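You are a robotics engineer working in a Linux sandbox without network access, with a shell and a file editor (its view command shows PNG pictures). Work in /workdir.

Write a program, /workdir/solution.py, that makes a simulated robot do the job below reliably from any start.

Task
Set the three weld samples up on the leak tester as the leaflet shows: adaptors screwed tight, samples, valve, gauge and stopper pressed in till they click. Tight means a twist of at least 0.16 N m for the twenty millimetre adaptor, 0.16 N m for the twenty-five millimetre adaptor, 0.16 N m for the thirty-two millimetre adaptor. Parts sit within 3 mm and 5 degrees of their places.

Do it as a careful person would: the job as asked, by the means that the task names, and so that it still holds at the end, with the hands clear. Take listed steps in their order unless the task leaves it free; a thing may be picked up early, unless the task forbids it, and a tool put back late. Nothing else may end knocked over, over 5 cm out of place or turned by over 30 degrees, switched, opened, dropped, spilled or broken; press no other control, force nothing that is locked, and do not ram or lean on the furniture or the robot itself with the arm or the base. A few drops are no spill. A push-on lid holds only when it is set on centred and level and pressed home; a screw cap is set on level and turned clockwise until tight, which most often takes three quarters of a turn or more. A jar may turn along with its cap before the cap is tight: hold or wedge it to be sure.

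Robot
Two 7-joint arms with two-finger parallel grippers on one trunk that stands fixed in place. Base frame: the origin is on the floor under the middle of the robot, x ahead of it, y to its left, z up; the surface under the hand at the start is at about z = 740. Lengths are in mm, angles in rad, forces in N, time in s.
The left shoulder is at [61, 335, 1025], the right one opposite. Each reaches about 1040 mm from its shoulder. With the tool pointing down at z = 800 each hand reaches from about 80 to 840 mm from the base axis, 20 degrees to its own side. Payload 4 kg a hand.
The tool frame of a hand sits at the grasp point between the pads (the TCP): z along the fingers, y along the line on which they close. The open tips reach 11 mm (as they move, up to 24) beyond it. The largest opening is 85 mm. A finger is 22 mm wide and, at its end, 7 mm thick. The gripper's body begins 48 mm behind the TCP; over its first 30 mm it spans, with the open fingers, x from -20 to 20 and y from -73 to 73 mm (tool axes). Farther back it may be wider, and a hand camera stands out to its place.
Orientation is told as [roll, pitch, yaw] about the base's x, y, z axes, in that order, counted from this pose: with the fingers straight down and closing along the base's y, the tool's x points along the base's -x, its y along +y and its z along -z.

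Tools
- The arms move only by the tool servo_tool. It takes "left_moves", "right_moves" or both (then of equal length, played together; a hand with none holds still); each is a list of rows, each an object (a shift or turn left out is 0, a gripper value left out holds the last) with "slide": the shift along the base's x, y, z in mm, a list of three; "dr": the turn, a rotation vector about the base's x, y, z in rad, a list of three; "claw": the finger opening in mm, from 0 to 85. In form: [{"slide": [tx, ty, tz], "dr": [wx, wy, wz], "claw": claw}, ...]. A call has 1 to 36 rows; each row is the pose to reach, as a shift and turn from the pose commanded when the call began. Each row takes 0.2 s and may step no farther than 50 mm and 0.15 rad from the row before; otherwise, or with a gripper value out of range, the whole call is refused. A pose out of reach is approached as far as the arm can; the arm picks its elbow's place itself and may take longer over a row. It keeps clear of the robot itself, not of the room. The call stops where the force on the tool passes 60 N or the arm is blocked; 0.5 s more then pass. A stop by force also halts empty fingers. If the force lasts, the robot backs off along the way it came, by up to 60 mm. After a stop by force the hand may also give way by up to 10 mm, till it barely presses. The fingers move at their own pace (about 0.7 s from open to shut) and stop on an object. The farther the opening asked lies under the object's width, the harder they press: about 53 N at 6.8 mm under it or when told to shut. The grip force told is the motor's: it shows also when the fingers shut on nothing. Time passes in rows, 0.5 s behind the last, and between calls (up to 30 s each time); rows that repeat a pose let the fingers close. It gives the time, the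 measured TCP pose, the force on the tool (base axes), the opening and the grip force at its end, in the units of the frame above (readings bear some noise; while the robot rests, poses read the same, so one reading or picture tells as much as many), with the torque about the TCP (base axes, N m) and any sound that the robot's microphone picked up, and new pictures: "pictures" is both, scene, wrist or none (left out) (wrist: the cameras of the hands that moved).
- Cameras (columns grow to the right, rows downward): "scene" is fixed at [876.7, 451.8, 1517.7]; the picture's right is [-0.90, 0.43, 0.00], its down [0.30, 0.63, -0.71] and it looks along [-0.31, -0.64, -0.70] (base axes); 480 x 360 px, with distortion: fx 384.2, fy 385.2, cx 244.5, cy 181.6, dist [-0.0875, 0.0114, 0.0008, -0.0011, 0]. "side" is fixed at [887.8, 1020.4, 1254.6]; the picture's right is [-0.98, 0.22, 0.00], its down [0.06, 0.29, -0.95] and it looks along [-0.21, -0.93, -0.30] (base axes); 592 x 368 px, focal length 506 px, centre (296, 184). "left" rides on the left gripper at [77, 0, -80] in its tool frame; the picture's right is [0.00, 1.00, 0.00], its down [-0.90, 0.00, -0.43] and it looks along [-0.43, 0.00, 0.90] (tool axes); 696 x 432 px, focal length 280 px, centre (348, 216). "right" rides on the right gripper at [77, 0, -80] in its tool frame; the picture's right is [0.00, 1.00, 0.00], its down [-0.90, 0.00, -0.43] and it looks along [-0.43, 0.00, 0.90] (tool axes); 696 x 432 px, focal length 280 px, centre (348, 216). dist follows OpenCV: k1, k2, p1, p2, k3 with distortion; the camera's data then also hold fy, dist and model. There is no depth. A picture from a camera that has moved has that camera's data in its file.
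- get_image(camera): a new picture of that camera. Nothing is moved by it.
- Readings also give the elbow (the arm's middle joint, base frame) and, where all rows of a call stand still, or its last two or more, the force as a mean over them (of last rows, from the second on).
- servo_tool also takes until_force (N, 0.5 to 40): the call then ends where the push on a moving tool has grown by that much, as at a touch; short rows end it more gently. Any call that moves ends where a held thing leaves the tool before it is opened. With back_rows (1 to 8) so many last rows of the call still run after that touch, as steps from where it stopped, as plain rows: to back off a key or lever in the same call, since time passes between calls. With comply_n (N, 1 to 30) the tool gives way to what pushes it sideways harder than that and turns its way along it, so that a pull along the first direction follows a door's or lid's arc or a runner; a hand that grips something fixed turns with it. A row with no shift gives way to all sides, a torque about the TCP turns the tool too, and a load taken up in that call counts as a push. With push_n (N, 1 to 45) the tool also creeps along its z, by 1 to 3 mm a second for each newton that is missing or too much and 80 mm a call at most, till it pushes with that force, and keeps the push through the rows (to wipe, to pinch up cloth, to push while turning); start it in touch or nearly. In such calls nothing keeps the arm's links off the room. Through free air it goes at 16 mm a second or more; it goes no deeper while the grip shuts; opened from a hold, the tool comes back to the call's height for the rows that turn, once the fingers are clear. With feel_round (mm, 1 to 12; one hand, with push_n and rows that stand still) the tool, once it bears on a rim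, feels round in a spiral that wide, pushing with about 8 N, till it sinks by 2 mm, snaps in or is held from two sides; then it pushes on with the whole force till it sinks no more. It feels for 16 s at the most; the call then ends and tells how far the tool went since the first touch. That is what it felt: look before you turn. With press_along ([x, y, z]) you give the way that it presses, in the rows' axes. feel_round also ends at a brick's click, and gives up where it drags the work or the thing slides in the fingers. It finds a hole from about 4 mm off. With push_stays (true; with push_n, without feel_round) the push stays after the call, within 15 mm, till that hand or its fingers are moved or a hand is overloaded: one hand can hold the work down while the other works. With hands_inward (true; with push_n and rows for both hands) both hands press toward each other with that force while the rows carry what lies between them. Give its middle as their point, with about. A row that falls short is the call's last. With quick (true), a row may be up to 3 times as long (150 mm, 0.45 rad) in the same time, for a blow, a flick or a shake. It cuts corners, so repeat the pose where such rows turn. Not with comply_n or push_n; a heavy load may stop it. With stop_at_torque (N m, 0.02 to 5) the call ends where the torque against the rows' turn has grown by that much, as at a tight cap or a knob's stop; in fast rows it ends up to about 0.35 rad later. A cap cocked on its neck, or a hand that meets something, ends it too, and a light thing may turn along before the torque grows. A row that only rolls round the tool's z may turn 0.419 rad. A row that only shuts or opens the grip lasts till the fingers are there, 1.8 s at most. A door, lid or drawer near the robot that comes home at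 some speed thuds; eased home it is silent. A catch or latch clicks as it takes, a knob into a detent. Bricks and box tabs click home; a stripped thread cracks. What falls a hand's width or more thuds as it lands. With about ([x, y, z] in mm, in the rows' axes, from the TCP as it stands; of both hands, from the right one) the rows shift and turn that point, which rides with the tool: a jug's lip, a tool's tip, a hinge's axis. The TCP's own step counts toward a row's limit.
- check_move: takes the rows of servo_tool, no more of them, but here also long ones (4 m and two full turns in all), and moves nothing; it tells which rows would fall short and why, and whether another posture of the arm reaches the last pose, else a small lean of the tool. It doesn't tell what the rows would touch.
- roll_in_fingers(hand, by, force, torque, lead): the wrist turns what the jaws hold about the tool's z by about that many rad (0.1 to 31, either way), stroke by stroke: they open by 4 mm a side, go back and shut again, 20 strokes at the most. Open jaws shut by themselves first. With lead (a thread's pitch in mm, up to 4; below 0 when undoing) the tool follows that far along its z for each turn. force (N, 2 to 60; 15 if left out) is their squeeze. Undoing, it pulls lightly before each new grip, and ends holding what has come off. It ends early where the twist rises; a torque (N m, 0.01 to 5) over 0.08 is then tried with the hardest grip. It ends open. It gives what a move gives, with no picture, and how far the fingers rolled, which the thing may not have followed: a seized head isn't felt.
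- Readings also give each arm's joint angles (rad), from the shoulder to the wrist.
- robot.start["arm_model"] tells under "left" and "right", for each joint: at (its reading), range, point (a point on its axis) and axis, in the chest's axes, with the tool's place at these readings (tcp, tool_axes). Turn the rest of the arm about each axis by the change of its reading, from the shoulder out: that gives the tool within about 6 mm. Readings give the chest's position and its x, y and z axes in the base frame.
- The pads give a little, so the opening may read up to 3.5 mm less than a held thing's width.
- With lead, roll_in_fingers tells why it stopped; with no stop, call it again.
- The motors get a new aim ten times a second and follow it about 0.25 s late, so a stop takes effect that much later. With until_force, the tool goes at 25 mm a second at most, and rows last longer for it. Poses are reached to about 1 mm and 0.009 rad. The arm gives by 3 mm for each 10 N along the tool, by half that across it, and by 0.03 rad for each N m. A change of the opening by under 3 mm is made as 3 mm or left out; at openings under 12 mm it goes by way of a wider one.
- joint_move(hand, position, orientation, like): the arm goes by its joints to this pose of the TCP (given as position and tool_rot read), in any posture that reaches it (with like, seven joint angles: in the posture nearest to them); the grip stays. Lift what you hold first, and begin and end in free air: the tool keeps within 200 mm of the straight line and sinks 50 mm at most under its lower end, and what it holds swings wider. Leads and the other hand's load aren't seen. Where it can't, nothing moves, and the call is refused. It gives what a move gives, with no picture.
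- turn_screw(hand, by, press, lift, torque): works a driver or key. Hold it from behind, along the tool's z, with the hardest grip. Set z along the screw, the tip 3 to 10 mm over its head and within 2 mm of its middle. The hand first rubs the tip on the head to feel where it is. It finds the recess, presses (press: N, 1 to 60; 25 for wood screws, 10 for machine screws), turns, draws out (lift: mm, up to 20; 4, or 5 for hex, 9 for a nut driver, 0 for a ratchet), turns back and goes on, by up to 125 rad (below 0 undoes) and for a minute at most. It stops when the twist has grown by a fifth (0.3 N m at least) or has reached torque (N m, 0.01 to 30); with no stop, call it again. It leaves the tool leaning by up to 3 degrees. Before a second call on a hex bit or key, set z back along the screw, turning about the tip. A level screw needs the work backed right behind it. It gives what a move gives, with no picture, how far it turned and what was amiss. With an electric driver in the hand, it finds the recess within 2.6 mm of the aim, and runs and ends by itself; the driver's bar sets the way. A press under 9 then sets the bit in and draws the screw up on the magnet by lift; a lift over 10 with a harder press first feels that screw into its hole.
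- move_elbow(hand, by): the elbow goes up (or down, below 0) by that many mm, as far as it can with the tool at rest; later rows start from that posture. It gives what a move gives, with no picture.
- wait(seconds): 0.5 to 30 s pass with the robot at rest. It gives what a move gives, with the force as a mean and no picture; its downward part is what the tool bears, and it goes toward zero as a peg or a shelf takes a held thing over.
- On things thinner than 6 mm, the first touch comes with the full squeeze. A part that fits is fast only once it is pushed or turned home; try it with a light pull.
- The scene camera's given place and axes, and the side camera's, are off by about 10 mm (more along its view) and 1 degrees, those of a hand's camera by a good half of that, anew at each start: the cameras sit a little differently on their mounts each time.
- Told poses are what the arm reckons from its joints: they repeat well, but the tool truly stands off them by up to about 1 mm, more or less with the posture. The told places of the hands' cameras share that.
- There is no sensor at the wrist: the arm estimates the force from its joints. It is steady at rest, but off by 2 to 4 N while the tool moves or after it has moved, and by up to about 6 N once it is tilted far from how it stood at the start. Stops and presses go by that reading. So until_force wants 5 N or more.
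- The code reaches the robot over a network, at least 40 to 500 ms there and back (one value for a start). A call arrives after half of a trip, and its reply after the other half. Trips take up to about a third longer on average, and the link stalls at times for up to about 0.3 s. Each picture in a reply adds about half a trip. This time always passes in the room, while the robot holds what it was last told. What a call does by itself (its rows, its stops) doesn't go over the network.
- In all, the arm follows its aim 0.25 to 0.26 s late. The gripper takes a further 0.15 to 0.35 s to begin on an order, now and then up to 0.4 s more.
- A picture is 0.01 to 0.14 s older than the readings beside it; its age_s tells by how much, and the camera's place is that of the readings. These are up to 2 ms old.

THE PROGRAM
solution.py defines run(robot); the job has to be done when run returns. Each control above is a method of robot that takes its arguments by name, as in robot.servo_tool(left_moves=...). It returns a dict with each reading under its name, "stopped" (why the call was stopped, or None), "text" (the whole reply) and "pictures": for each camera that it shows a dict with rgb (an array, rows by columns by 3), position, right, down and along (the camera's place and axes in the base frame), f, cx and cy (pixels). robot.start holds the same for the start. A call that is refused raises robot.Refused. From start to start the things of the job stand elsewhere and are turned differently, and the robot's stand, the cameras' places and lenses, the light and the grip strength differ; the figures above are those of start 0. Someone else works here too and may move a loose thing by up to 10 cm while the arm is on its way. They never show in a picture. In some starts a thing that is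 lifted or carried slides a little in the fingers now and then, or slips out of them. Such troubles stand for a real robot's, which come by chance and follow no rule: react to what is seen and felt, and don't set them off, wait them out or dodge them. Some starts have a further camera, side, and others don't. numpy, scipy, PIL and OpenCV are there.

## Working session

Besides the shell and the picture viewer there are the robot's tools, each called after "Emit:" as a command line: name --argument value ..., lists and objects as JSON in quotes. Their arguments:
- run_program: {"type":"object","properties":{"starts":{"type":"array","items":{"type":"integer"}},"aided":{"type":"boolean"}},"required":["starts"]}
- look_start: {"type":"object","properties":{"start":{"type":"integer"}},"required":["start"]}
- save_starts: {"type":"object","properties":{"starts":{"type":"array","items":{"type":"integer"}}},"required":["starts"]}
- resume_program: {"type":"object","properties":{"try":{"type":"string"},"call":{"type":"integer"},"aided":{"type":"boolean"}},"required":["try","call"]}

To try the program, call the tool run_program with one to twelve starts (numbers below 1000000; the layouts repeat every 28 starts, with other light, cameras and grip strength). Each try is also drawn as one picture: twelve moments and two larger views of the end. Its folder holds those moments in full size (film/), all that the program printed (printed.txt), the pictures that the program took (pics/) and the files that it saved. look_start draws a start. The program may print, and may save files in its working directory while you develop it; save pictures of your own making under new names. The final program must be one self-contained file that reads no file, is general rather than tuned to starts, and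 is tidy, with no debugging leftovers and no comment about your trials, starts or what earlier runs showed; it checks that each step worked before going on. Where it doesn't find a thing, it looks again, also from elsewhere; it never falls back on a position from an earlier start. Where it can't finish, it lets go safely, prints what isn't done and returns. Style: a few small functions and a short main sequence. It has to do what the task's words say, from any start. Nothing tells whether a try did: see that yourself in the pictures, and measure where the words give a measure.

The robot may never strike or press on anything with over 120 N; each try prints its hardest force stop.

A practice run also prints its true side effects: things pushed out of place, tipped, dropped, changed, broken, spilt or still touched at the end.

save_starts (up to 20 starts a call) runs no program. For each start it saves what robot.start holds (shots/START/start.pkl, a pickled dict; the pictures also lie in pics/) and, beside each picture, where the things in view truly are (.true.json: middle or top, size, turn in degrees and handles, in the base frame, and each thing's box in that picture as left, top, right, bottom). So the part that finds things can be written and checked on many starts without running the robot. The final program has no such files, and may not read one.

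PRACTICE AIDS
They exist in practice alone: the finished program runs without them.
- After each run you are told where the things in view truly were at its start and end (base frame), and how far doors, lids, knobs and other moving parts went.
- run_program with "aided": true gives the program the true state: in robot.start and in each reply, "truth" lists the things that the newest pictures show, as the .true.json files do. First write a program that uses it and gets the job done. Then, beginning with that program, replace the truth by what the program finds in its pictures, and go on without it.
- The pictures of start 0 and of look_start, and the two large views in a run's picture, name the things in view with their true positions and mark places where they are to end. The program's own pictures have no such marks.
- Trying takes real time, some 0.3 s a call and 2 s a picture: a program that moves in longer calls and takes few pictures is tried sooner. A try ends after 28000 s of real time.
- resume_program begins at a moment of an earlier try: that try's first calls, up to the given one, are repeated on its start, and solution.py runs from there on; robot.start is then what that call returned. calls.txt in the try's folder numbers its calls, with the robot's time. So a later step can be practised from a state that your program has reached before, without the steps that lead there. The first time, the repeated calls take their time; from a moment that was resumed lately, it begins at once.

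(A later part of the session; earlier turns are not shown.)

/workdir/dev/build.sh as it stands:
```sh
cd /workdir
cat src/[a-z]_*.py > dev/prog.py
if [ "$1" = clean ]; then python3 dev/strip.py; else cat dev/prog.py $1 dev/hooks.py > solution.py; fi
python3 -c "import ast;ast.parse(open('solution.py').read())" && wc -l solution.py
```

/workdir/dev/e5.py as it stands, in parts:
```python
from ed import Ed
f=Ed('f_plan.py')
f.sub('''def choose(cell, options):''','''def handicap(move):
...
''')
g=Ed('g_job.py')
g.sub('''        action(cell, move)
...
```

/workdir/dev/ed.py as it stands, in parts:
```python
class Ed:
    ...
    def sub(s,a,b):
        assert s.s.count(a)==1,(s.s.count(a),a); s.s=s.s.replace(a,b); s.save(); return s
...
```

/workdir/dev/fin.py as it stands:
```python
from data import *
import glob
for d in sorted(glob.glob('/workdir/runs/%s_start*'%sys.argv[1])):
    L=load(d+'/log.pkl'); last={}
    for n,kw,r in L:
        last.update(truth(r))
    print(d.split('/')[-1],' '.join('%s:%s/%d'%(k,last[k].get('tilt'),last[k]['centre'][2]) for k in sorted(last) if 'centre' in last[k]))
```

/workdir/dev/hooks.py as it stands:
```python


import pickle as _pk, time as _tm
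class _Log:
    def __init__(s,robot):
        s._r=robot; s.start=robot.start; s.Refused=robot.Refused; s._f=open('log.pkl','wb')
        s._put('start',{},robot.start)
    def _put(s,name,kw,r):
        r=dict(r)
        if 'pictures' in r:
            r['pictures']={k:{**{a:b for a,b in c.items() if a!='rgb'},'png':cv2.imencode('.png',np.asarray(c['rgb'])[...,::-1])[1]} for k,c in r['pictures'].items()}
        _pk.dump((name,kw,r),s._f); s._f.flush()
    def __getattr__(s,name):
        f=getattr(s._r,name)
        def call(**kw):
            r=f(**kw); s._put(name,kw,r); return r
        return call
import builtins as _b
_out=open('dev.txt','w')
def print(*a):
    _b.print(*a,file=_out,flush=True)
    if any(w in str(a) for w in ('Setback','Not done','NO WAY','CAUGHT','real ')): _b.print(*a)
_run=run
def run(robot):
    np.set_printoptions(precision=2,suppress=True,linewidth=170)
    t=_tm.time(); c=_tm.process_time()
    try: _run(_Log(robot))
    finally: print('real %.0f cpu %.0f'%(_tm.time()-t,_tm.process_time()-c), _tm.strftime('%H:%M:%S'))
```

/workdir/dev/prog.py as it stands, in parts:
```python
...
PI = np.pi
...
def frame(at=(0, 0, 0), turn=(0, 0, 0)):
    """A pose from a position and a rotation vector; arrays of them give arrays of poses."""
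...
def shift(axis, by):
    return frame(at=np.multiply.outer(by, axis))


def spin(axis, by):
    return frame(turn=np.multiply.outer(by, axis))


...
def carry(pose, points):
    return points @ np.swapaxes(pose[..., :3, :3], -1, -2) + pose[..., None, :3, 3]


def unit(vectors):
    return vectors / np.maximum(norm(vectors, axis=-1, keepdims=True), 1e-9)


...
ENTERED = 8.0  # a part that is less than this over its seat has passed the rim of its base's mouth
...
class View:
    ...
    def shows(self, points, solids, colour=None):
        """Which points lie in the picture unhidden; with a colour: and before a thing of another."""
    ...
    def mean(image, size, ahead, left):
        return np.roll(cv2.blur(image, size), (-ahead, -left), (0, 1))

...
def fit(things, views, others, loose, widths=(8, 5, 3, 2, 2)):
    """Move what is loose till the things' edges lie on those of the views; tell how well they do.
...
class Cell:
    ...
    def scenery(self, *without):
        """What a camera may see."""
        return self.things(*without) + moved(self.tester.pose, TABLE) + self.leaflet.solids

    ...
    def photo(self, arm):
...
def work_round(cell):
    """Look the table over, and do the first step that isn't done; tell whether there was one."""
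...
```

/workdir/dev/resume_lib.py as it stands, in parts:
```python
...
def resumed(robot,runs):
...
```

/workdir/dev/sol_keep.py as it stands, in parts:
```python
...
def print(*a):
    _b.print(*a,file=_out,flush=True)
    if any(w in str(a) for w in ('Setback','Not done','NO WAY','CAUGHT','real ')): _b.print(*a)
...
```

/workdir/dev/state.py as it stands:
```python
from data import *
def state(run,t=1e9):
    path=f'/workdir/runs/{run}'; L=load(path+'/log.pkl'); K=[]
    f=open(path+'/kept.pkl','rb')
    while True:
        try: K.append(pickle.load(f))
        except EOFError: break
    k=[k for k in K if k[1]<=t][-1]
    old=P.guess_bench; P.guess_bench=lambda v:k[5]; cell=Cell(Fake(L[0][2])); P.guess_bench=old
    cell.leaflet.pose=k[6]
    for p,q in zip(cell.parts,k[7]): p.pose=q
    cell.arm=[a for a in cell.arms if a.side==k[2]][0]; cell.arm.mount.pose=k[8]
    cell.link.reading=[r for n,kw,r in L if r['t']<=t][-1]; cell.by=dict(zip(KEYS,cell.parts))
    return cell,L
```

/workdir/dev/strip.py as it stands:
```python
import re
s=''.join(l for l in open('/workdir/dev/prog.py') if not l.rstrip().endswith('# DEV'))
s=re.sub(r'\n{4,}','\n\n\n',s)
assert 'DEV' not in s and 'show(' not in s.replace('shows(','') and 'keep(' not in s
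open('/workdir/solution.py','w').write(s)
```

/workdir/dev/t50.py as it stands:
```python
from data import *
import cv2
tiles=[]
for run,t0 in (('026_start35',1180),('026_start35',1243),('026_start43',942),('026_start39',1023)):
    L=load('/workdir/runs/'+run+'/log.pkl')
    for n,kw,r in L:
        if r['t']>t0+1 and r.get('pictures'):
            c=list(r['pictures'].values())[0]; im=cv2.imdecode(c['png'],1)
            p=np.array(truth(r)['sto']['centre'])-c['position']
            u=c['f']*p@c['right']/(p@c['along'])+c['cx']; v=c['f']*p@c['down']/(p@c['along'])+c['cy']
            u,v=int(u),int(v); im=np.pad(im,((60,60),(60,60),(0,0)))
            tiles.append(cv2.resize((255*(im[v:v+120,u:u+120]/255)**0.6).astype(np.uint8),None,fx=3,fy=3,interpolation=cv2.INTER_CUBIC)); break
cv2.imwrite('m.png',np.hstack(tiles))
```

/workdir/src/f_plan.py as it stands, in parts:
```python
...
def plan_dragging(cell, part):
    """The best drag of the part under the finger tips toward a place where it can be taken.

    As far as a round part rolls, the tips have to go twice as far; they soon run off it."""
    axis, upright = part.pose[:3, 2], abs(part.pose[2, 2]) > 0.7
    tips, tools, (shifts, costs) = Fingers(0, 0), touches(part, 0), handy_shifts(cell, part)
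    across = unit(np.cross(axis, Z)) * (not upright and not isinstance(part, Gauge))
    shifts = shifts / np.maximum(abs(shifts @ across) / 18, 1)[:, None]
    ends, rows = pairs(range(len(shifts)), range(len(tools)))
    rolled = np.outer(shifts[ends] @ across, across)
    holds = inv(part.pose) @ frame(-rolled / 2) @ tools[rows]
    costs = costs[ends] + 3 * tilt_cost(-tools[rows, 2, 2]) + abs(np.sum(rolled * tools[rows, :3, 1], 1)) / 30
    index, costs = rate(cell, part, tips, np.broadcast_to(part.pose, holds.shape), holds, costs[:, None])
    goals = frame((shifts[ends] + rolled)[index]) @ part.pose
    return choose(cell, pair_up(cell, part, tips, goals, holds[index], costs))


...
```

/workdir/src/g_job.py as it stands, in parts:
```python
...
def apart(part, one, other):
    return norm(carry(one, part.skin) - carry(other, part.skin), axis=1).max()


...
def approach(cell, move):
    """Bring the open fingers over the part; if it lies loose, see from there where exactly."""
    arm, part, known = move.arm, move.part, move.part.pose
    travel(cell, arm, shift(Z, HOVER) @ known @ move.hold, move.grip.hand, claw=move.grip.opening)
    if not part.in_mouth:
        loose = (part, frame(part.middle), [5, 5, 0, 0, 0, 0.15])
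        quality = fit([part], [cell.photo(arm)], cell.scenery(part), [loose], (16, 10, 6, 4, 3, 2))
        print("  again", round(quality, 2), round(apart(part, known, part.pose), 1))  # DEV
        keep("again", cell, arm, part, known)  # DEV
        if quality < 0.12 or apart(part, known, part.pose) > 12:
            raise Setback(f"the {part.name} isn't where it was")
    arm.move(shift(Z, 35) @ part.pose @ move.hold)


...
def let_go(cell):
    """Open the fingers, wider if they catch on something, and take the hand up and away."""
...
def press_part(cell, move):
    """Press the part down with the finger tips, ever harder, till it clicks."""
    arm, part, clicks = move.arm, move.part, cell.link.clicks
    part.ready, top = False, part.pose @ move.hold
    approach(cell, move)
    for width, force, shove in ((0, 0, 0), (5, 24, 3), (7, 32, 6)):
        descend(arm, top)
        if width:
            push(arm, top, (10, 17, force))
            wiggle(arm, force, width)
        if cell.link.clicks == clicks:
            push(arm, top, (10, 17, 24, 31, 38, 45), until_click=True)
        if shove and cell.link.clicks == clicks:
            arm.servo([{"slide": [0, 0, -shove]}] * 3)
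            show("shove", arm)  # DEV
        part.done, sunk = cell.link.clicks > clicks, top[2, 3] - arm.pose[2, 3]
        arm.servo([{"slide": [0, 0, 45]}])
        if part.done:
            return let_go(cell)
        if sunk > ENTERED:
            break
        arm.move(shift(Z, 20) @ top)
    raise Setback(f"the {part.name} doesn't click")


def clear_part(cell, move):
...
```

View /workdir/dev/m.png

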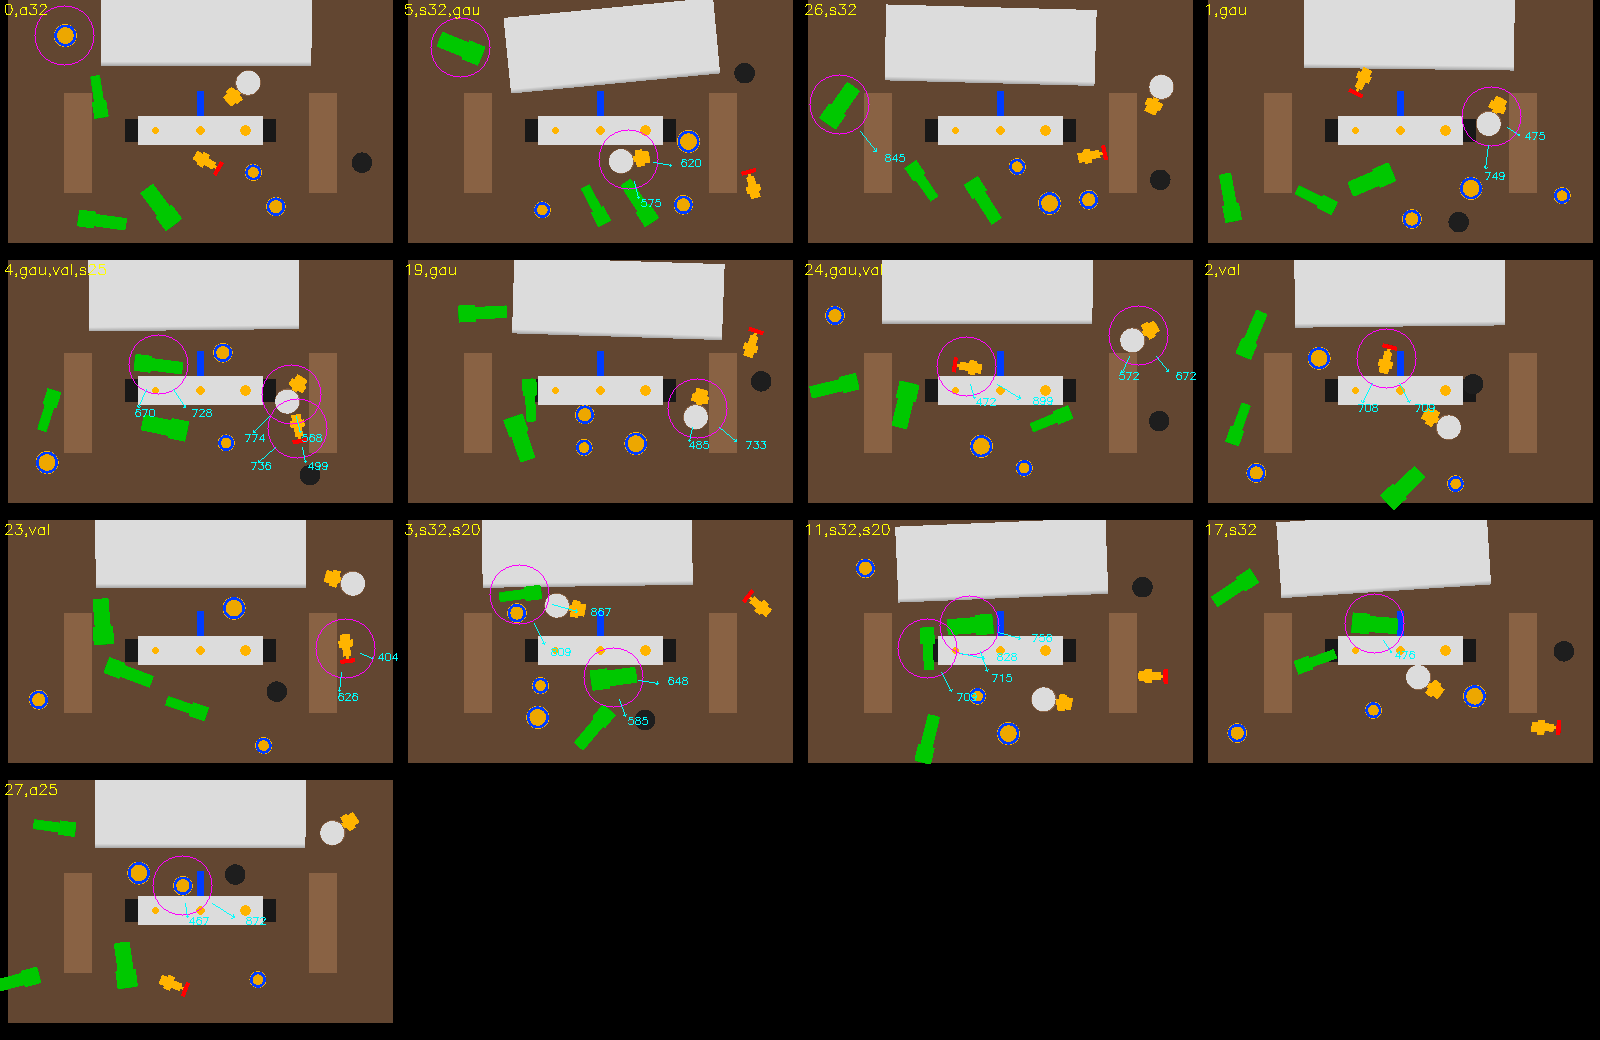

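```bash
cd /workdir/dev; sed -i "s/im=cv2.imdecode(c\['png'\],1)/im=np.asarray(c['rgb'])[...,::-1]/" t50.py; python3 t50.py
```

```text
(no output)
```

View /workdir/dev/m.png

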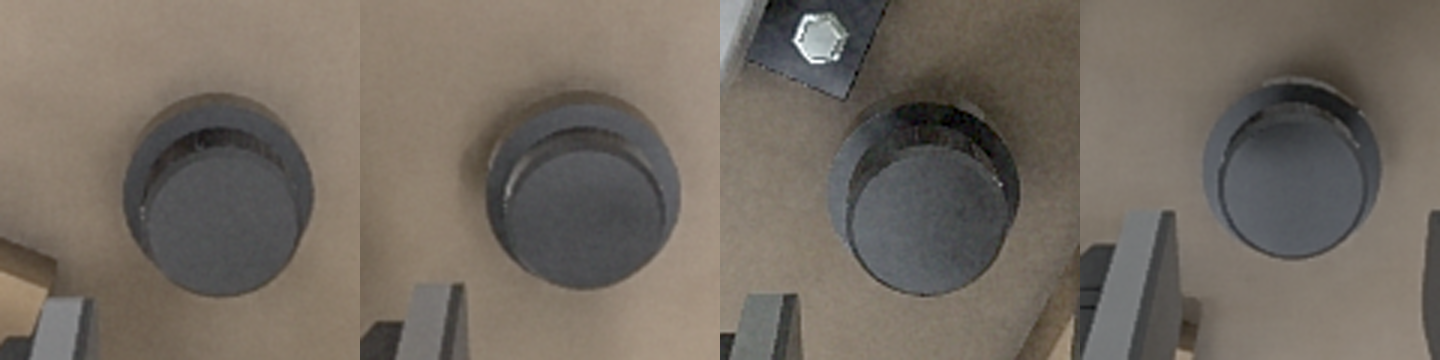

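```bash
cd /workdir; for d in runs/*_start0 runs/*_start28; do echo $d; cat $d/dev.txt $d/printed.txt 2>/dev/null | grep -E "_part 32 mm adaptor|dragged|Not done" | head -6 | cut -c1-200; done; cat dev/t47.py; cat dev/resume_lib.py | head -40; sed -n 1,60p dev/bed.py
```

```text
runs/009_start0
runs/010_start0
runs/019_start0
272 drag_part 32 mm adaptor right 33.0 5.6 [60. 60.]
  dragged [-50.81  21.05   0.  ] 288.3 [ 2.91 -1.42 -0.39] F [ 5.1 -1.5  5.1] T 0.19 gap 32.8 0.0  
343 clear_part 32 mm adaptor right 46 2.4 [50. 50.]
384 fit_part 32 mm adaptor right 46 0.1 [0. 0.]
runs/025_start28
280 drag_part 32 mm adaptor right 33.0 5.7 [60. 60.]
  dragged [-50.81  21.05   0.  ] 296.2 [ -1.68  -0.7  -11.3 ] F [-1.2 -0.6  3.8] T -0.04 gap 33.3 0.1  
Not done: 32 mm sample, 25 mm sample, 20 mm sample, 32 mm adaptor, valve, gauge, stopper
Not done: 32 mm sample, 25 mm sample, 20 mm sample, 32 mm adaptor, valve, gauge, stopper
from state import *
cell,L=state('025_start28',300)
cell.link.reading=[r for n,kw,r in L if r['t']<=339][-1]
cell.arm.calibrated=True
for k in ('a25','a20'): cell.by[k].done=True
p=cell.by['a32']; print(p.middle, [a.shoulder for a in cell.arms], cell.arms[0].lengths)
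p.pose=frame([950.91,-113.71,755.97]-p.middle)@p.pose
print(carry(inv(cell.tester.pose),p.middle[None]), carry(inv(cell.tester.pose),cell.by['s20'].middle[None]))
ch=P.choose
def choose(cell,options):
    print('   options',len(options),[(round(m.cost,1),m.arm.side[0],round(np.degrees(np.arccos(-(m.part.pose@m.hold)[2,2])))) for m in sorted(options,key=lambda m:m.cost)[:5]]); return ch(cell,options)
P.choose=choose
for f in (plan_fitting,plan_clearing,plan_dragging):
    t=time.time(); m=f(cell,p); print(' ',f.__name__, m and (m.cost,m.arm.side, (place_of(m.goal)-place_of(p.pose))), time.time()-t)
print(handy_shifts(cell,p)[1][:10],handy_shifts(cell,p)[0][:10])
grip=p.grips[0]
def why(tools,grip):
    lean=np.degrees(np.arccos(-tools[:,2,2])).round()
    for l in np.unique(lean):
        T=tools[lean==l]; 
        for arm in cell.arms:
            ok=np.isfinite(arm.strain(T))
            if not ok.any(): continue
            out=[]
            for name,ob in (('things',cell.things(p)),('room',moved(cell.tester.pose,ROOM)),('leaf',cell.leaflet_room),('all',cell.obstacles(p))):
                f=clearance(carry(T[ok],grip.fingers),ob,7); b=clearance(carry(T[ok],grip.body),ob,25); out.append((name,int(((f>1.5)&(b>6)).sum())))
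            print(l,arm.side,len(T),ok.sum(),out)
why(p.pose@grip.holds,grip); print('tips'); why(touches(p,0),Fingers(0,0))

import pickle
KEYS='s32 s25 s20 a32 a25 a20 val gau sto'.split()
NAMES=dict(zip(KEYS,['thirty-two millimetre weld sample','twenty-five millimetre weld sample','twenty millimetre weld sample','thirty-two millimetre adaptor','twenty-five millimetre adaptor','twenty millimetre adaptor','bleed valve','pressure gauge','blanking stopper']))
def resumed(robot,runs):
    global guess_bench, View
    for run in runs:
        f=open(f'/workdir/runs/{run}/log.pkl','rb'); L=[]
        while True:
            try: L.append(pickle.load(f))
            except EOFError: break
        now=[r for n,kw,r in L if norm(np.subtract(r['left_position']+r['right_position'],robot.start['left_position']+robot.start['right_position']))<1 and abs(r['t']-robot.start['t'])<30]
        if now: break
    f=open(f'/workdir/runs/{run}/kept.pkl','rb'); K=[]
    while True:
        try: K.append(pickle.load(f))
        except EOFError: break
    k=[k for k in K if k[1]<=now[0]['t']][-1]
    live=robot.start; robot.start=dict(L[0][2],pictures={k:None for k in('scene','left','right')})
    old=guess_bench,View; guess_bench=lambda v:k[5]; View=lambda *a:None
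    cell=Cell(robot); guess_bench,View=old
    cell.link.reading=live; cell.leaflet.pose=k[6]
    for p,q in zip(cell.parts,k[7]): p.pose=q
    cell.arm=[a for a in cell.arms if a.side==k[2]][0]; cell.arm.mount.pose=k[8]; cell.parked=cell.other(cell.arm)
    for a in cell.arms: a.calibrated=True
    cell.by=dict(zip(KEYS,cell.parts))
    for p in cell.parts: p.done=bool(p.in_mouth)
    global show
    old_show=show
    def show(tag,arm,goal=None):
        t=[t for t in cell.link.reading.get('truth',[]) if t['name']==NAMES[cell.watch]]
        old_show(tag+(' <%s tilt %s>'%(t[0]['centre'],t[0].get('tilt')) if t else ''),arm,goal)
    return cell
from data import *
class Mock(Fake):
    def __init__(s,start): s.start=start
def bed(s):
    tp,lp,pp,side,start,last=pickle.load(open(f'/workdir/dev/cells/{s}.pkl','rb'))
    old=P.guess_bench,P.View; P.guess_bench=lambda v:tp; P.View=lambda *a:None
    start=dict(start,pictures={k:None for k in('scene','left','right')}); cell=Cell(Mock(start)); P.guess_bench,P.View=old
    cell.link.reading=dict(last); cell.leaflet.pose=lp
    for p,q in zip(cell.parts,pp): p.pose=q
    if s not in (3,21): cell.parts[7].pose=cell.parts[7].pose@spin(Z,PI)
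    cell.by=dict(zip(KEYS,cell.parts)); cell.key={p:k for k,p in cell.by.items()}
    cell.arm=[a for a in cell.arms if a.side==side][0]; cell.arm.calibrated=True; cell.parked=cell.other(cell.arm)
    def setarm(arm,pose,angles):
        r=cell.link.reading; r[arm.side+'_position']=place_of(pose); r[arm.side+'_joint angles']=angles
        r[arm.side+'_tool_rot']=Rotation.from_matrix((pose@spin(Y,PI))[:3,:3]).as_euler('xyz')
    for arm in cell.arms:
        def run(path,claw=None,arm=arm):
            tr=arm.follow(arm.angles,np.r_[[arm.pose],path],[]); assert len(tr)==len(path)+1,'follow'
            setarm(arm,path[-1],tr[-1])
        def raise_elbow(arm=arm):
            a=arm.angles
            if abs(a[2])<=0.8: return
            for _ in range(60):
                tool,pts,ax=arm.forward(a); J=np.c_[np.cross(ax,place_of(tool)-pts)/1000,ax]
                n=np.linalg.svd(J.T)[2][-1]; up=sum(n[i]*np.cross(ax[i],pts[3]-pts[i])[2] for i in range(3))
                if abs(up)<8: break
                b=a+0.05*n*np.sign(up)
                if (b<arm.model['range'][:,0]+.05).any() or (b>arm.model['range'][:,1]-.05).any(): break
                a=b
            setarm(arm,arm.pose,a)
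        arm.run=run; arm.raise_elbow=raise_elbow
    cell.setarm=setarm
    return cell
def act(cell,m):
    arm,part=m.arm,m.part; pick,place=part.pose@m.hold,m.goal@m.hold
    w=arm.route(arm.pose,arm.angles,shift(Z,HOVER)@pick,cell.obstacles(),m.grip.hand)
    w=arm.route(pick,w[1],place,cell.obstacles(part),laden(m))
    up=shift(Z,60)@place; tr=arm.follow(w[1],[up,up],[]); cell.setarm(arm,*((up,tr[-1]) if tr else (place,w[1]))); part.pose=m.goal; cell.link.reading[arm.side+'_finger_gap']=m.grip.opening; cell.withdraw(arm)
def desc(cell,m):
    a,b=m.part.pose@m.hold,m.goal@m.hold
    return f"{cell.key[m.part]}{m.arm.side[0].upper()}{m.part.grips.index(m.grip) if m.grip in m.part.grips else ''}:{m.cost:.1f}({np.degrees(np.arccos(min(1,-a[2,2]))):.0f},{np.degrees(np.arccos(min(1,-b[2,2]))):.0f})"
```

```bash
cd /workdir/dev; cp -r ../src src_v6; cat > e6.py <<'E'
from ed import Ed
e=Ed('g_job.py')
e.sub('''    if not part.in_mouth:
        loose = (part, frame(part.middle), [5, 5, 0, 0, 0, 0.15])
        quality = fit([part], [cell.photo(arm)], cell.scenery(part), [loose], (16, 10, 6, 4, 3, 2))
''','''    view = None if part.in_mouth else cell.photo(arm)
    if view and view.shows(carry(known, part.skin), cell.scenery(part)).mean() > 0.3:
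        loose = (part, frame(part.middle), [5, 5, 0, 0, 0, 0.15])
        quality = fit([part], [view], cell.scenery(part), [loose], (16, 10, 6, 4, 3, 2))
''')
e.sub('''        print("  again", round(quality, 2), round(apart(part, known, part.pose), 1))  # DEV
''','''        print("  again", round(quality, 2), round(apart(part, known, part.pose), 1), view.shows(carry(known, part.skin), cell.scenery(part)).mean().round(2))  # DEV
''')
e.sub('''        if part.done:
            return let_go(cell)
        if sunk > ENTERED:
            break
''','''        if part.done:
            return let_go(cell)
        if sunk > ENTERED:
            break
        if isinstance(part, Stopper) and sunk > 1.8:  # its ends look alike, but the wrong one goes in deeper
            part.pose = part.pose @ shift(Z, part.length - 3) @ spin(Y, PI)
            return let_go(cell)
''')
E
cat ed.py; python3 e6.py; grep -n "" ../runs/026_start35/calls.txt | sed -n '445,456p' | cut -c1-150; grep -n "" ../runs/026_start56/calls.txt | sed -n '70,100p' | cut -c1-110
```

```text
class Ed:
    def __init__(s,p): s.p='/workdir/src/'+p; s.s=open(s.p).read()
    def sub(s,a,b):
        assert s.s.count(a)==1,(s.s.count(a),a); s.s=s.s.replace(a,b); s.save(); return s
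    def cut(s,a,z,b):
        i=s.s.index(a); j=s.s.index(z,i+1) if z else len(s.s); s.s=s.s[:i]+b+s.s[j:]; s.save(); return s
    def save(s): open(s.p,'w').write(s.s)
445:445 1190.2 s servo_tool
446:446 1192.4 s servo_tool
447:447 1194.3 s servo_tool
448:448 1199.1 s servo_tool
449:449 1200.5 s servo_tool
450:450 1201.9 s servo_tool
451:451 1204.1 s servo_tool
452:452 1207.2 s servo_tool
453:453 1211.0 s servo_tool
454:454 1211.9 s servo_tool
455:455 1215.9 s servo_tool
456:456 1216.8 s servo_tool
70:70 224.9 s servo_tool
71:71 232.7 s servo_tool
72:72 234.4 s servo_tool
73:73 242.2 s servo_tool
74:74 244.0 s servo_tool
75:75 250.6 s servo_tool
76:76 251.4 s servo_tool
77:77 252.5 s servo_tool
78:78 254.5 s servo_tool
79:79 258.3 s servo_tool
80:80 263.9 s servo_tool
81:81 264.7 s servo_tool
82:82 267.0 s servo_tool
83:83 270.0 s servo_tool
84:84 272.6 s servo_tool
85:85 276.4 s servo_tool
86:86 277.1 s servo_tool
87:87 281.2 s servo_tool
88:88 282.0 s servo_tool
89:89 287.9 s servo_tool
90:90 288.7 s servo_tool
91:91 293.0 s servo_tool
92:92 297.2 s servo_tool
93:93 298.0 s servo_tool
94:94 300.1 s move_elbow
95:95 303.5 s servo_tool
96:96 304.3 s servo_tool
97:97 305.7 s move_elbow
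98:98 310.1 s servo_tool
99:99 310.8 s servo_tool
100:100 333.2 s servo_tool
```

```bash
cd /workdir; (cat dev/resume_lib.py; cat <<'E'

def run(robot):
    cell = resumed(robot, ['026_start35', '026_start56', '026_start84'])
    cell.watch = 'sto' if robot.start['t'] > 1000 else 'a32'
    for _ in range(4):
        try:
            if not work_round(cell) or (cell.watch == 'a32' and cell.by['a32'].done):
                return
        except Setback as setback:
            print(f"Setback at {cell.link.reading['t']:.0f} s: {setback}")
            with suppress(Setback):
                let_go(cell)
    print("Not done")
E
) > dev/x.py; sh dev/build.sh dev/x.py
```

```text
1564 solution.py
```

Emit:
resume_program --try "026_start56" --call 79 --aided true

```text
start 56: the program ran to its end; ended at 783 s after 224 calls; force stops 0; side effects: none; picture: runs/027_start56/film.png
truly, at the start (base frame, mm): twenty millimetre adaptor middle [499.0, -189.0, 756.0], turned 4.0 degrees; twenty millimetre weld sample middle [825.0, -77.0, 753.0], turned 29.0 degrees; bleed valve middle [578.0, -139.0, 755.0], turned 14.0 degrees; twenty-five millimetre adaptor middle [419.0, -172.0, 756.0], turned -26.0 degrees; twenty-five millimetre weld sample middle [644.0, 93.0, 756.0], turned 147.0 degrees; pressure gauge middle [632.0, -293.0, 755.0], turned -4.0 degrees; thirty-two millimetre adaptor middle [958.0, -117.0, 756.0], turned 11.0 degrees; thirty-two millimetre weld sample middle [582.0, -9.0, 760.0], turned 63.0 degrees; blanking stopper middle [359.0, -357.0, 760.0], turned -55.0 degrees; leaflet middle [784.0, -343.0, 873.0], turned -135.0 degrees
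truly, at the end (base frame, mm): twenty millimetre adaptor middle [696.0, -110.0, 790.0], turned -101.0 degrees; twenty millimetre weld sample middle [812.0, -89.0, 754.0], turned -116.0 degrees; bleed valve middle [578.0, -139.0, 755.0], turned 14.0 degrees; twenty-five millimetre adaptor middle [633.0, -173.0, 790.0], turned -134.0 degrees; twenty-five millimetre weld sample middle [644.0, 93.0, 756.0], turned 147.0 degrees; pressure gauge middle [632.0, -293.0, 755.0], turned -4.0 degrees; thirty-two millimetre adaptor middle [569.0, -237.0, 790.0], turned -12.0 degrees; thirty-two millimetre weld sample middle [582.0, -9.0, 760.0], turned 63.0 degrees; blanking stopper middle [359.0, -357.0, 760.0], turned -55.0 degrees
Setback at 481 s: the fingers met something on their way to the 32 mm adaptor
real 364 cpu 54 01:26:23
```

Emit:
resume_program --try "026_start35" --call 452 --aided true

```text
start 35: the program ran to its end; ended at 1396 s after 79 calls; force stops 0; side effects: none; picture: runs/028_start35/film.png
truly, at the start (base frame, mm): twenty millimetre adaptor middle [425.0, -231.0, 756.0], turned 73.0 degrees; twenty millimetre weld sample middle [970.0, 79.0, 754.0], turned 52.0 degrees; bleed valve middle [575.0, -167.0, 755.0], turned 174.0 degrees; twenty-five millimetre adaptor middle [637.0, 152.0, 756.0], turned -156.0 degrees; twenty-five millimetre weld sample middle [569.0, 22.0, 756.0], turned -149.0 degrees; pressure gauge middle [539.0, 115.0, 755.0], turned 12.0 degrees; thirty-two millimetre adaptor middle [507.0, -5.0, 756.0], turned -4.0 degrees; thirty-two millimetre weld sample middle [691.0, 263.0, 759.0], turned 102.0 degrees; blanking stopper middle [417.0, -17.0, 760.0], turned -140.0 degrees; leaflet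 middle [795.0, -169.0, 873.0], turned -132.0 degrees
truly, at the end (base frame, mm): twenty millimetre adaptor middle [732.0, 67.0, 790.0], turned 146.0 degrees; twenty millimetre weld sample middle [732.0, 67.0, 830.0], turned 99.0 degrees; bleed valve middle [732.0, 67.0, 889.0], turned 150.0 degrees; twenty-five millimetre adaptor middle [668.0, 3.0, 790.0], turned -1.0 degrees; twenty-five millimetre weld sample middle [668.0, 3.0, 836.0], turned 117.0 degrees; pressure gauge middle [668.0, 3.0, 913.0], turned -136.0 degrees; thirty-two millimetre adaptor middle [605.0, -60.0, 790.0], turned 11.0 degrees; thirty-two millimetre weld sample middle [605.0, -60.0, 833.0], turned -166.0 degrees; blanking stopper middle [605.0, -60.0, 887.0], turned 49.0 degrees
real 109 cpu 7 01:42:32
```

```bash
cd /workdir; grep -vE "found (2|32 mm s|v|g)|seen|turn " runs/027_start56/dev.txt | cut -c1-200; echo; grep -vE "found (2|32 mm s|v|g)|seen|turn " runs/028_start35/dev.txt | cut -c1-170; cd dev; python3 fin.py 028
```

```text
calibrated right 6 0.56
  found 32 mm adaptor 0.47 [ 959.39 -116.93  756.02]
  found stopper 0.55 [ 358.69 -357.51  760.02]
283 fit_part 20 mm adaptor right 34 0.1 [0. 0.]
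  descend <[958.0, -117.0, 756.0] tilt 0> 302.9 [ 0.19 -0.58 -0.66] F [0.4 0.1 1.1] T 0.12 gap 42.2 0.0  
   twist -0.01 0.82 0.08 
313 drag_part 32 mm adaptor right 0 5.1 [60. 60.]
  descend <[958.0, -117.0, 756.0] tilt 0> 325.4 [ 0.37  0.09 -0.66] F [-2.  -2.  -2.7] T 0.52 gap 0.0 36.4  
  dragged [-55.43  22.96   0.  ] <[922.0, -102.0, 763.0] tilt 90> 331.1 [  2.01  -0.77 -17.56] F [ 1.7 -3.   5.6] T 0.19 gap 0.0 36.5  
calibrated right 6 0.6
  found 32 mm adaptor 0.48 [ 948.14 -125.4   756.02]
  found stopper 0.43 [ 358.26 -357.22  760.02]
373 drag_part 32 mm adaptor right 0 5.0 [52. 52.]
  descend <[948.0, -125.0, 756.0] tilt 0> 397.3 [-0.37 -0.48 -0.24] F [-1.3 -0.7 -0.3] T 0.24 gap 0.0 37.8  
  dragged [-38.89  38.89   0.  ] <[916.0, -94.0, 767.0] tilt 47> 402.9 [  0.52  -2.97 -13.74] F [-1.  -5.4  5.4] T 0.25 gap 0.0 37.7  
calibrated right 6 0.62
  found 32 mm adaptor 0.46 [ 931.55 -102.68  756.04]
  found stopper 0.52 [ 358.65 -357.29  760.04]
467 clear_part 32 mm adaptor left 46 3.7 [60. 60.]
  again 0.21 7.3 0.81
  descend <[931.0, -103.0, 756.0] tilt 0> 479.7 [ 1.2   0.71 21.49] F [ 2.1 -2.7 -1.4] T -0.01 gap 54.3 0.5 (left hand): the force on the too 
  descend <[931.0, -103.0, 756.0] tilt 0> 481.0 [ 1.    0.61 21.59] F [ 1.7 -2.  -1.9] T -0.04 gap 54.3 0.2 (left hand): the force on the too 
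Setback at 481 s: the fingers met something on their way to the 32 mm adaptor
calibrated left 6 0.56
  found 32 mm adaptor 0.44 [ 930.67 -100.82  756.01]
  found stopper 0.41 [ 358.15 -356.05  760.01]
527 clear_part 32 mm adaptor left 46 3.3 [60. 60.]
  again 0.49 1.1 0.63
  descend <[931.0, -103.0, 756.0] tilt 0> 551.9 [-1.47 -1.36 -3.58] F [-0.3 -1.5 -1.8] T 0.05 gap 54.3 0.1  
  descend <[448.0, -176.0, 758.0] tilt 0> 560.1 [ 0.48 -0.75  2.02] F [ 2.8 -1.8 -7.4] T -0.51 gap 45.6 47.1  
  descend <[448.0, -176.0, 759.0] tilt 0> 560.9 [ 0.38 -0.65  2.22] F [ 2.7 -1.7 -7.4] T -0.5 gap 45.6 47.1  
569 fit_part 32 mm adaptor left 46 0.5 [16. 16.]
  again 0.41 1.0 1.0
  descend <[449.0, -175.0, 756.0] tilt 0> 580.5 [-0.07  0.49 -0.76] F [1.3 0.2 0.8] T -0.2 gap 54.0 0.0  
  descend <[569.0, -237.0, 796.0] tilt 0> 595.3 [-0.14  0.5   5.84] F [ 0.1  0.9 -0.1] T 0.03 gap 44.8 44.0 (left hand): the force on the too 
  descend <[569.0, -237.0, 796.0] tilt 0> 596.4 [-0.14  0.5   5.84] F [0.1 0.8 0.2] T 0.0 gap 44.8 43.9 (left hand): the force on the too 
   twist 0.05 0.72 -0.08 
real 364 cpu 54 01:26:23

calibrated left 6 0.62
  found stopper 0.49 [537.69  51.7  759.94]
1241 fit_part stopper left 30 1.1 [8. 8.]
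  again 0.44 1.2 1.0
  descend <[605.0, -60.0, 790.0] tilt 0> 1253.0 [ 0.31 -0.27 -0.08] F [ 1.4 -0.9  0.1] T 0.04 gap 38.1 0.1  
  descend <[605.0, -60.0, 790.0] tilt 0> 1264.6 [-0.09  0.44 -0.31] F [ 0.1 -0.3 -0.2] T 0.12 gap 32.0 37.0  
  push 9 <[605.0, -60.0, 790.0] tilt 0> 1266.7 [-0.29  0.34 -3.71] F [1.  1.4 8.3] T 0.07 gap 32.0 37.6  
  push 16 <[605.0, -60.0, 790.0] tilt 0> 1268.9 [-0.19  0.24 -3.71] F [-2.5  4.3 16.2] T 0.06 gap 32.0 37.5  
  push 2 <[605.0, -60.0, 790.0] tilt 0> 1271.0 [-0.09  0.44 -3.61] F [2.7 0.2 1.2] T 0.05 gap 32.0 37.1  
  seated <[605.0, -60.0, 790.0] tilt 0> 1271.0 [-0.09  0.44 -3.61] F [2.7 0.2 1.2] T 0.05 gap 32.0 37.1  
1278 press_part stopper left 19.0 0.1 [9. 9.]
  descend <[605.0, -60.0, 790.0] tilt 0> 1283.9 [-0.52  0.4  -0.24] F [ 1.3 -1.2  0.4] T 0.04 gap 19.5 0.1  
  push 10 <[605.0, -60.0, 790.0] tilt 0> 1286.0 [-0.02  0.   -3.54] F [-2.2  0.8 10.5] T 0.05 gap 19.5 0.2  
  push 17 <[605.0, -60.0, 790.0] tilt 0> 1288.2 [-0.02 -0.1  -3.64] F [-3.9  2.1 16.6] T 0.05 gap 19.5 1.3  
  push 24 <[605.0, -60.0, 790.0] tilt 0> 1290.3 [-0.02 -0.2  -3.64] F [-6.1  3.2 23.9] T 0.05 gap 20.0 2.4  
  push 31 <[605.0, -60.0, 790.0] tilt 0> 1292.5 [-0.02 -0.1  -3.64] F [-6.9  3.6 31.5] T 0.06 gap 19.5 16.6  
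  push 38 <[605.0, -60.0, 790.0] tilt 0> 1294.6 [ 0.78 -1.8  -3.54] F [-5.9  4.6 38.3] T -0.07 gap 17.3 2.8  
  push 45 <[605.0, -60.0, 790.0] tilt 0> 1296.8 [ 0.68 -1.8  -3.64] F [-7.5  5.4 45.1] T -0.06 gap 17.3 3.6  
1303 clear_part stopper left 41 6.2 [30. 60.]
  again 0.36 0.8 0.75
  descend <[605.0, -60.0, 790.0] tilt 0> 1315.7 [-0.15 -0.37 -0.39] F [2.2 0.  1.5] T 0.28 gap 48.8 0.0  
  descend <[605.0, -60.0, 790.0] tilt 0> 1326.3 [0.59 0.32 3.71] F [-0.4  1.1  0.5] T 0.0 gap 40.8 29.9 (left hand): the force on the too 
  descend <[605.0, -60.0, 790.0] tilt 0> 1327.7 [ 0.69 -0.18  3.91] F [-1.3  1.7  1.7] T 0.11 gap 40.8 26.8 (left hand): the force on the too 
1336 clear_part stopper left 41 1.6 [50. 40.]
  again 0.31 1.6 1.0
  descend <[605.0, -60.0, 790.0] tilt 0> 1349.2 [ 0.65 -0.49  0.49] F [ 1.1 -1.1  0.1] T 0.32 gap 49.6 0.0  
  descend <[605.0, -60.0, 790.0] tilt 0> 1357.0 [ 0.05 -0.42  5.12] F [0.5 0.8 2.3] T 0.07 gap 40.3 29.6 (left hand): the force on the too 
  descend <[605.0, -60.0, 790.0] tilt 0> 1358.3 [ 0.35 -0.12  5.12] F [0.9 1.  0.8] T -0.04 gap 40.3 30.0 (left hand): the force on the too 
1365 fit_part stopper left 30 1.1 [8. 8.]
  again 0.36 2.3 1.0
  descend <[605.0, -60.0, 790.0] tilt 0> 1373.0 [ 0.4   0.09 -0.38] F [0.1 0.2 0.7] T 0.18 gap 38.4 0.2  
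  descend <[605.0, -60.0, 790.0] tilt 0> 1381.2 [-0.09  0.84  7.59] F [ 0.1  0.9 -1. ] T -0.07 gap 32.0 36.1 (left hand): the force on the too 
  descend <[605.0, -60.0, 790.0] tilt 0> 1382.2 [0.11 0.34 0.89] F [1.3 0.9 1. ] T 0.14 gap 32.0 36.2  
  push 9 <[605.0, -60.0, 790.0] tilt 0> 1384.5 [0.11 0.24 0.69] F [-0.7  3.   8.7] T 0.13 gap 32.0 36.5  
  push 16 <[605.0, -60.0, 790.0] tilt 0> 1386.7 [ 0.31  0.74 -0.51] F [-2.9  5.5 15.2] T 0.06 gap 32.0 36.5  snap
  push 2 <[605.0, -60.0, 790.0] tilt 0> 1388.8 [ 0.41  0.84 -0.41] F [0.4 2.7 1.5] T 0.06 gap 32.0 35.9  
  seated <[605.0, -60.0, 790.0] tilt 0> 1388.8 [ 0.41  0.84 -0.41] F [0.4 2.7 1.5] T 0.06 gap 32.0 35.9  
real 109 cpu 7 01:42:32
028_start35 a20:0/790 a25:0/790 a32:0/790 gau:0/913 leaf:0/873 s20:0/830 s25:0/836 s32:0/833 sto:0/887 val:0/889
```

View /workdir/runs/027_start56/film.png

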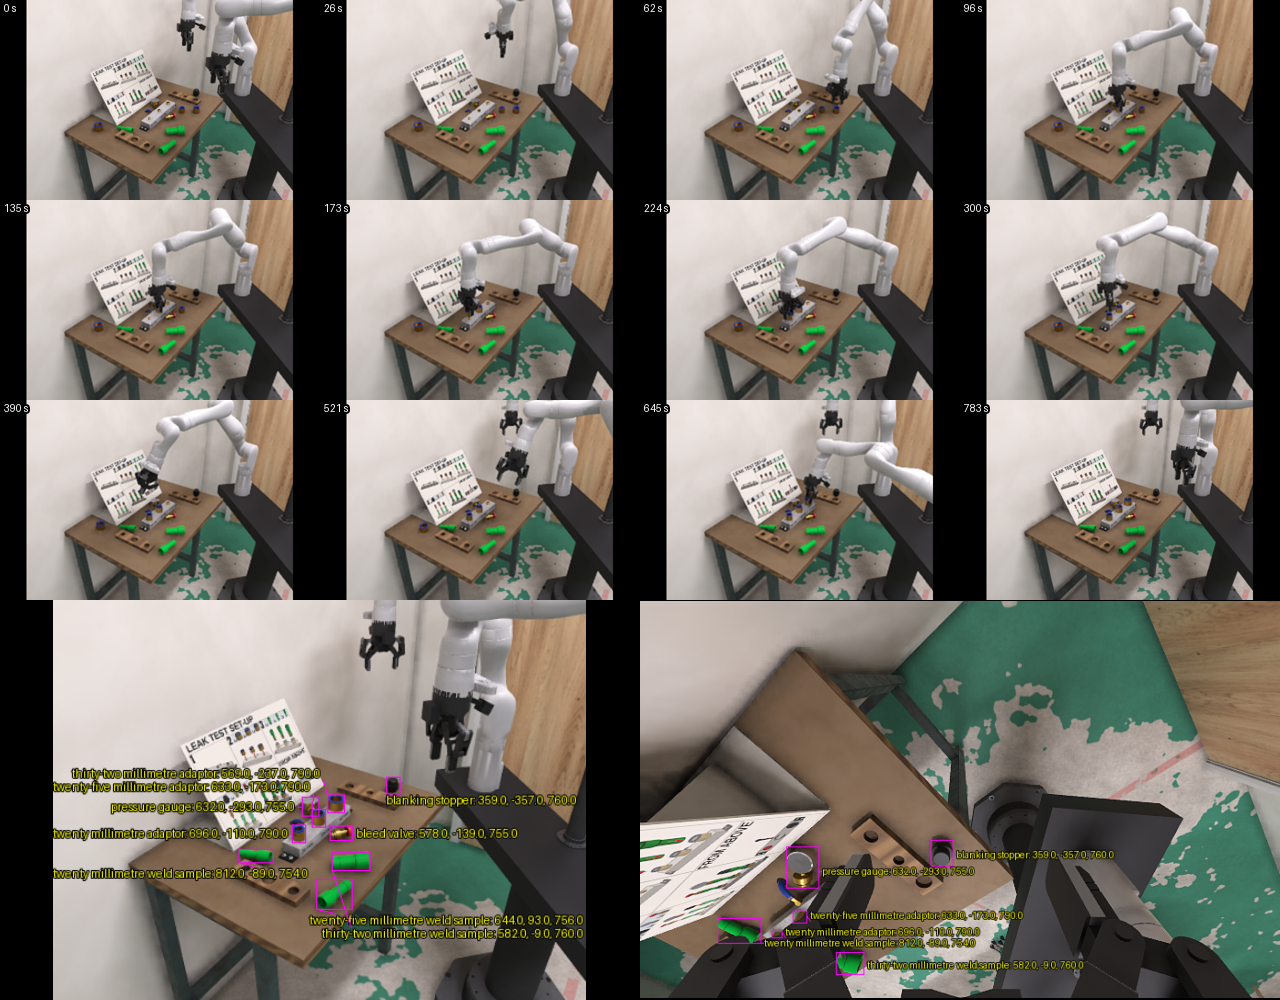

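```bash
cd /workdir/dev; cat > e6.py <<'E'
from ed import Ed
e=Ed('f_plan.py')
e.sub('''    As far as a round part rolls, the tips have to go twice as far; they soon run off it."""''','''    As far as a round part rolls, the tips have to go twice as far; they soon run off it.
    A standing part is touched at its trailing edge, or it would tip."""''')
e.sub('''    holds = inv(part.pose) @ frame(-rolled / 2) @ tools[rows]
''','''    behind = unit(shifts[ends]) * (part.crown / 2 + 5) if upright else rolled / 2
    holds = inv(part.pose) @ frame(-behind) @ tools[rows]
''')
E
python3 e6.py; cd ..; grep -n "drag_part" runs/026_start84/dev.txt | head -1; awk '$2>335 && $2<350' runs/026_start84/calls.txt; sed -i "s/for p in cell.parts: p.done=bool(p.in_mouth)/for p in cell.parts: p.done=bool(p.in_mouth)\n    cell.by['a20'].pose=cell.by['a20'].seat; cell.by['a20'].done=True/" dev/x.py; sed -i "s/^    cell.watch = 'sto'.*/    cell.watch = 'a32'\n    global screw\n    screw = lambda *a: None/" dev/x.py; sh dev/build.sh dev/x.py
```

```text
47:347 drag_part 32 mm adaptor right 0 5.2 [60. 60.]
100 336.9 s servo_tool
101 339.6 s servo_tool
102 340.4 s servo_tool
103 341.7 s servo_tool
104 343.7 s servo_tool
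105 346.8 s servo_tool
1569 solution.py
```

Emit:
resume_program --try "026_start56" --call 79 --aided true

```text
start 56: the program ran to its end; ended at 438 s after 65 calls; force stops 0; side effects: none; picture: runs/029_start56/film.png
truly, at the start (base frame, mm): twenty millimetre adaptor middle [499.0, -189.0, 756.0], turned 4.0 degrees; twenty millimetre weld sample middle [825.0, -77.0, 753.0], turned 29.0 degrees; bleed valve middle [578.0, -139.0, 755.0], turned 14.0 degrees; twenty-five millimetre adaptor middle [419.0, -172.0, 756.0], turned -26.0 degrees; twenty-five millimetre weld sample middle [644.0, 93.0, 756.0], turned 147.0 degrees; pressure gauge middle [632.0, -293.0, 755.0], turned -4.0 degrees; thirty-two millimetre adaptor middle [958.0, -117.0, 756.0], turned 11.0 degrees; thirty-two millimetre weld sample middle [582.0, -9.0, 760.0], turned 63.0 degrees; blanking stopper middle [359.0, -357.0, 760.0], turned -55.0 degrees; leaflet middle [784.0, -343.0, 873.0], turned -135.0 degrees
truly, at the end (base frame, mm): twenty millimetre adaptor middle [696.0, -110.0, 790.0], turned -101.0 degrees; twenty millimetre weld sample middle [825.0, -77.0, 753.0], turned 29.0 degrees; bleed valve middle [578.0, -139.0, 755.0], turned 14.0 degrees; twenty-five millimetre adaptor middle [633.0, -173.0, 790.0], turned -134.0 degrees; twenty-five millimetre weld sample middle [644.0, 93.0, 756.0], turned 147.0 degrees; pressure gauge middle [632.0, -293.0, 755.0], turned -4.0 degrees; thirty-two millimetre adaptor middle [569.0, -237.0, 796.0], turned -42.0 degrees; thirty-two millimetre weld sample middle [582.0, -9.0, 760.0], turned 63.0 degrees; blanking stopper middle [359.0, -357.0, 760.0], turned -55.0 degrees; leaflet middle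 [783.0, -349.0, 873.0], turned -136.0 degrees
real 147 cpu 34 01:46:53
```

```bash
cd /workdir; grep -vE "found (2|32 mm s|v|g|s)|seen|turn " runs/029_start56/dev.txt | cut -c1-200
```

```text
calibrated right 6 0.64
  found 32 mm adaptor 0.46 [ 959.39 -117.18  756.02]
283 drag_part 32 mm adaptor right 0 5.8 [60. 60.]
  descend <[958.0, -117.0, 756.0] tilt 0> 312.9 [-1.63  0.75  6.14] F [-1.5  0.8 -1.4] T 0.1 gap 0.0 38.2 (right hand): the force on the to 
  descend <[958.0, -117.0, 756.0] tilt 0> 314.2 [-0.33  0.75  6.04] F [-2.4  1.9 -1.3] T -0.12 gap 0.0 36.8 (right hand): the force on the to 
  dragged [-42.43  42.43   0.  ] <[920.0, -75.0, 756.0] tilt 0> 320.1 [3.2  0.02 1.74] F [ 0.9 -2.1  4.6] T 0.37 gap 0.0 38.4  
calibrated right 6 0.57
  found 32 mm adaptor 0.47 [918.21 -76.05 756.01]
359 clear_part 32 mm adaptor right 46 2.0 [40. 40.]
  again 0.57 1.0 1.0
  descend <[918.0, -76.0, 756.0] tilt 0> 386.4 [ 0.76 -0.1   0.76] F [-0.1 -1.   1.2] T 0.21 gap 54.0 0.1  
  descend <[477.0, -117.0, 756.0] tilt 1> 397.4 [-0.09  0.53  2.86] F [-0.5  1.7  3.1] T 0.28 gap 45.6 47.8 (right hand): the force on the to 
  descend <[477.0, -117.0, 756.0] tilt 1> 398.2 [-0.19  0.43  2.86] F [-0.7  3.   6.7] T 0.28 gap 45.6 47.1  
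406 fit_part 32 mm adaptor right 46 0.1 [0. 0.]
  again 0.48 1.3 1.0
  descend <[477.0, -117.0, 756.0] tilt 0> 420.8 [-0.33 -0.31 -0.55] F [-0.6 -1.8  1.6] T 0.19 gap 54.3 0.1  
  descend <[569.0, -237.0, 796.0] tilt 0> 430.7 [1.66 0.36 5.75] F [ 2.1  0.5 -1.2] T 0.18 gap 45.6 47.1 (right hand): the force on the to 
  descend <[569.0, -237.0, 796.0] tilt 0> 431.8 [1.66 0.46 5.75] F [ 2.3  0.2 -0.8] T 0.19 gap 45.6 47.3 (right hand): the force on the to 
real 147 cpu 34 01:46:53
```

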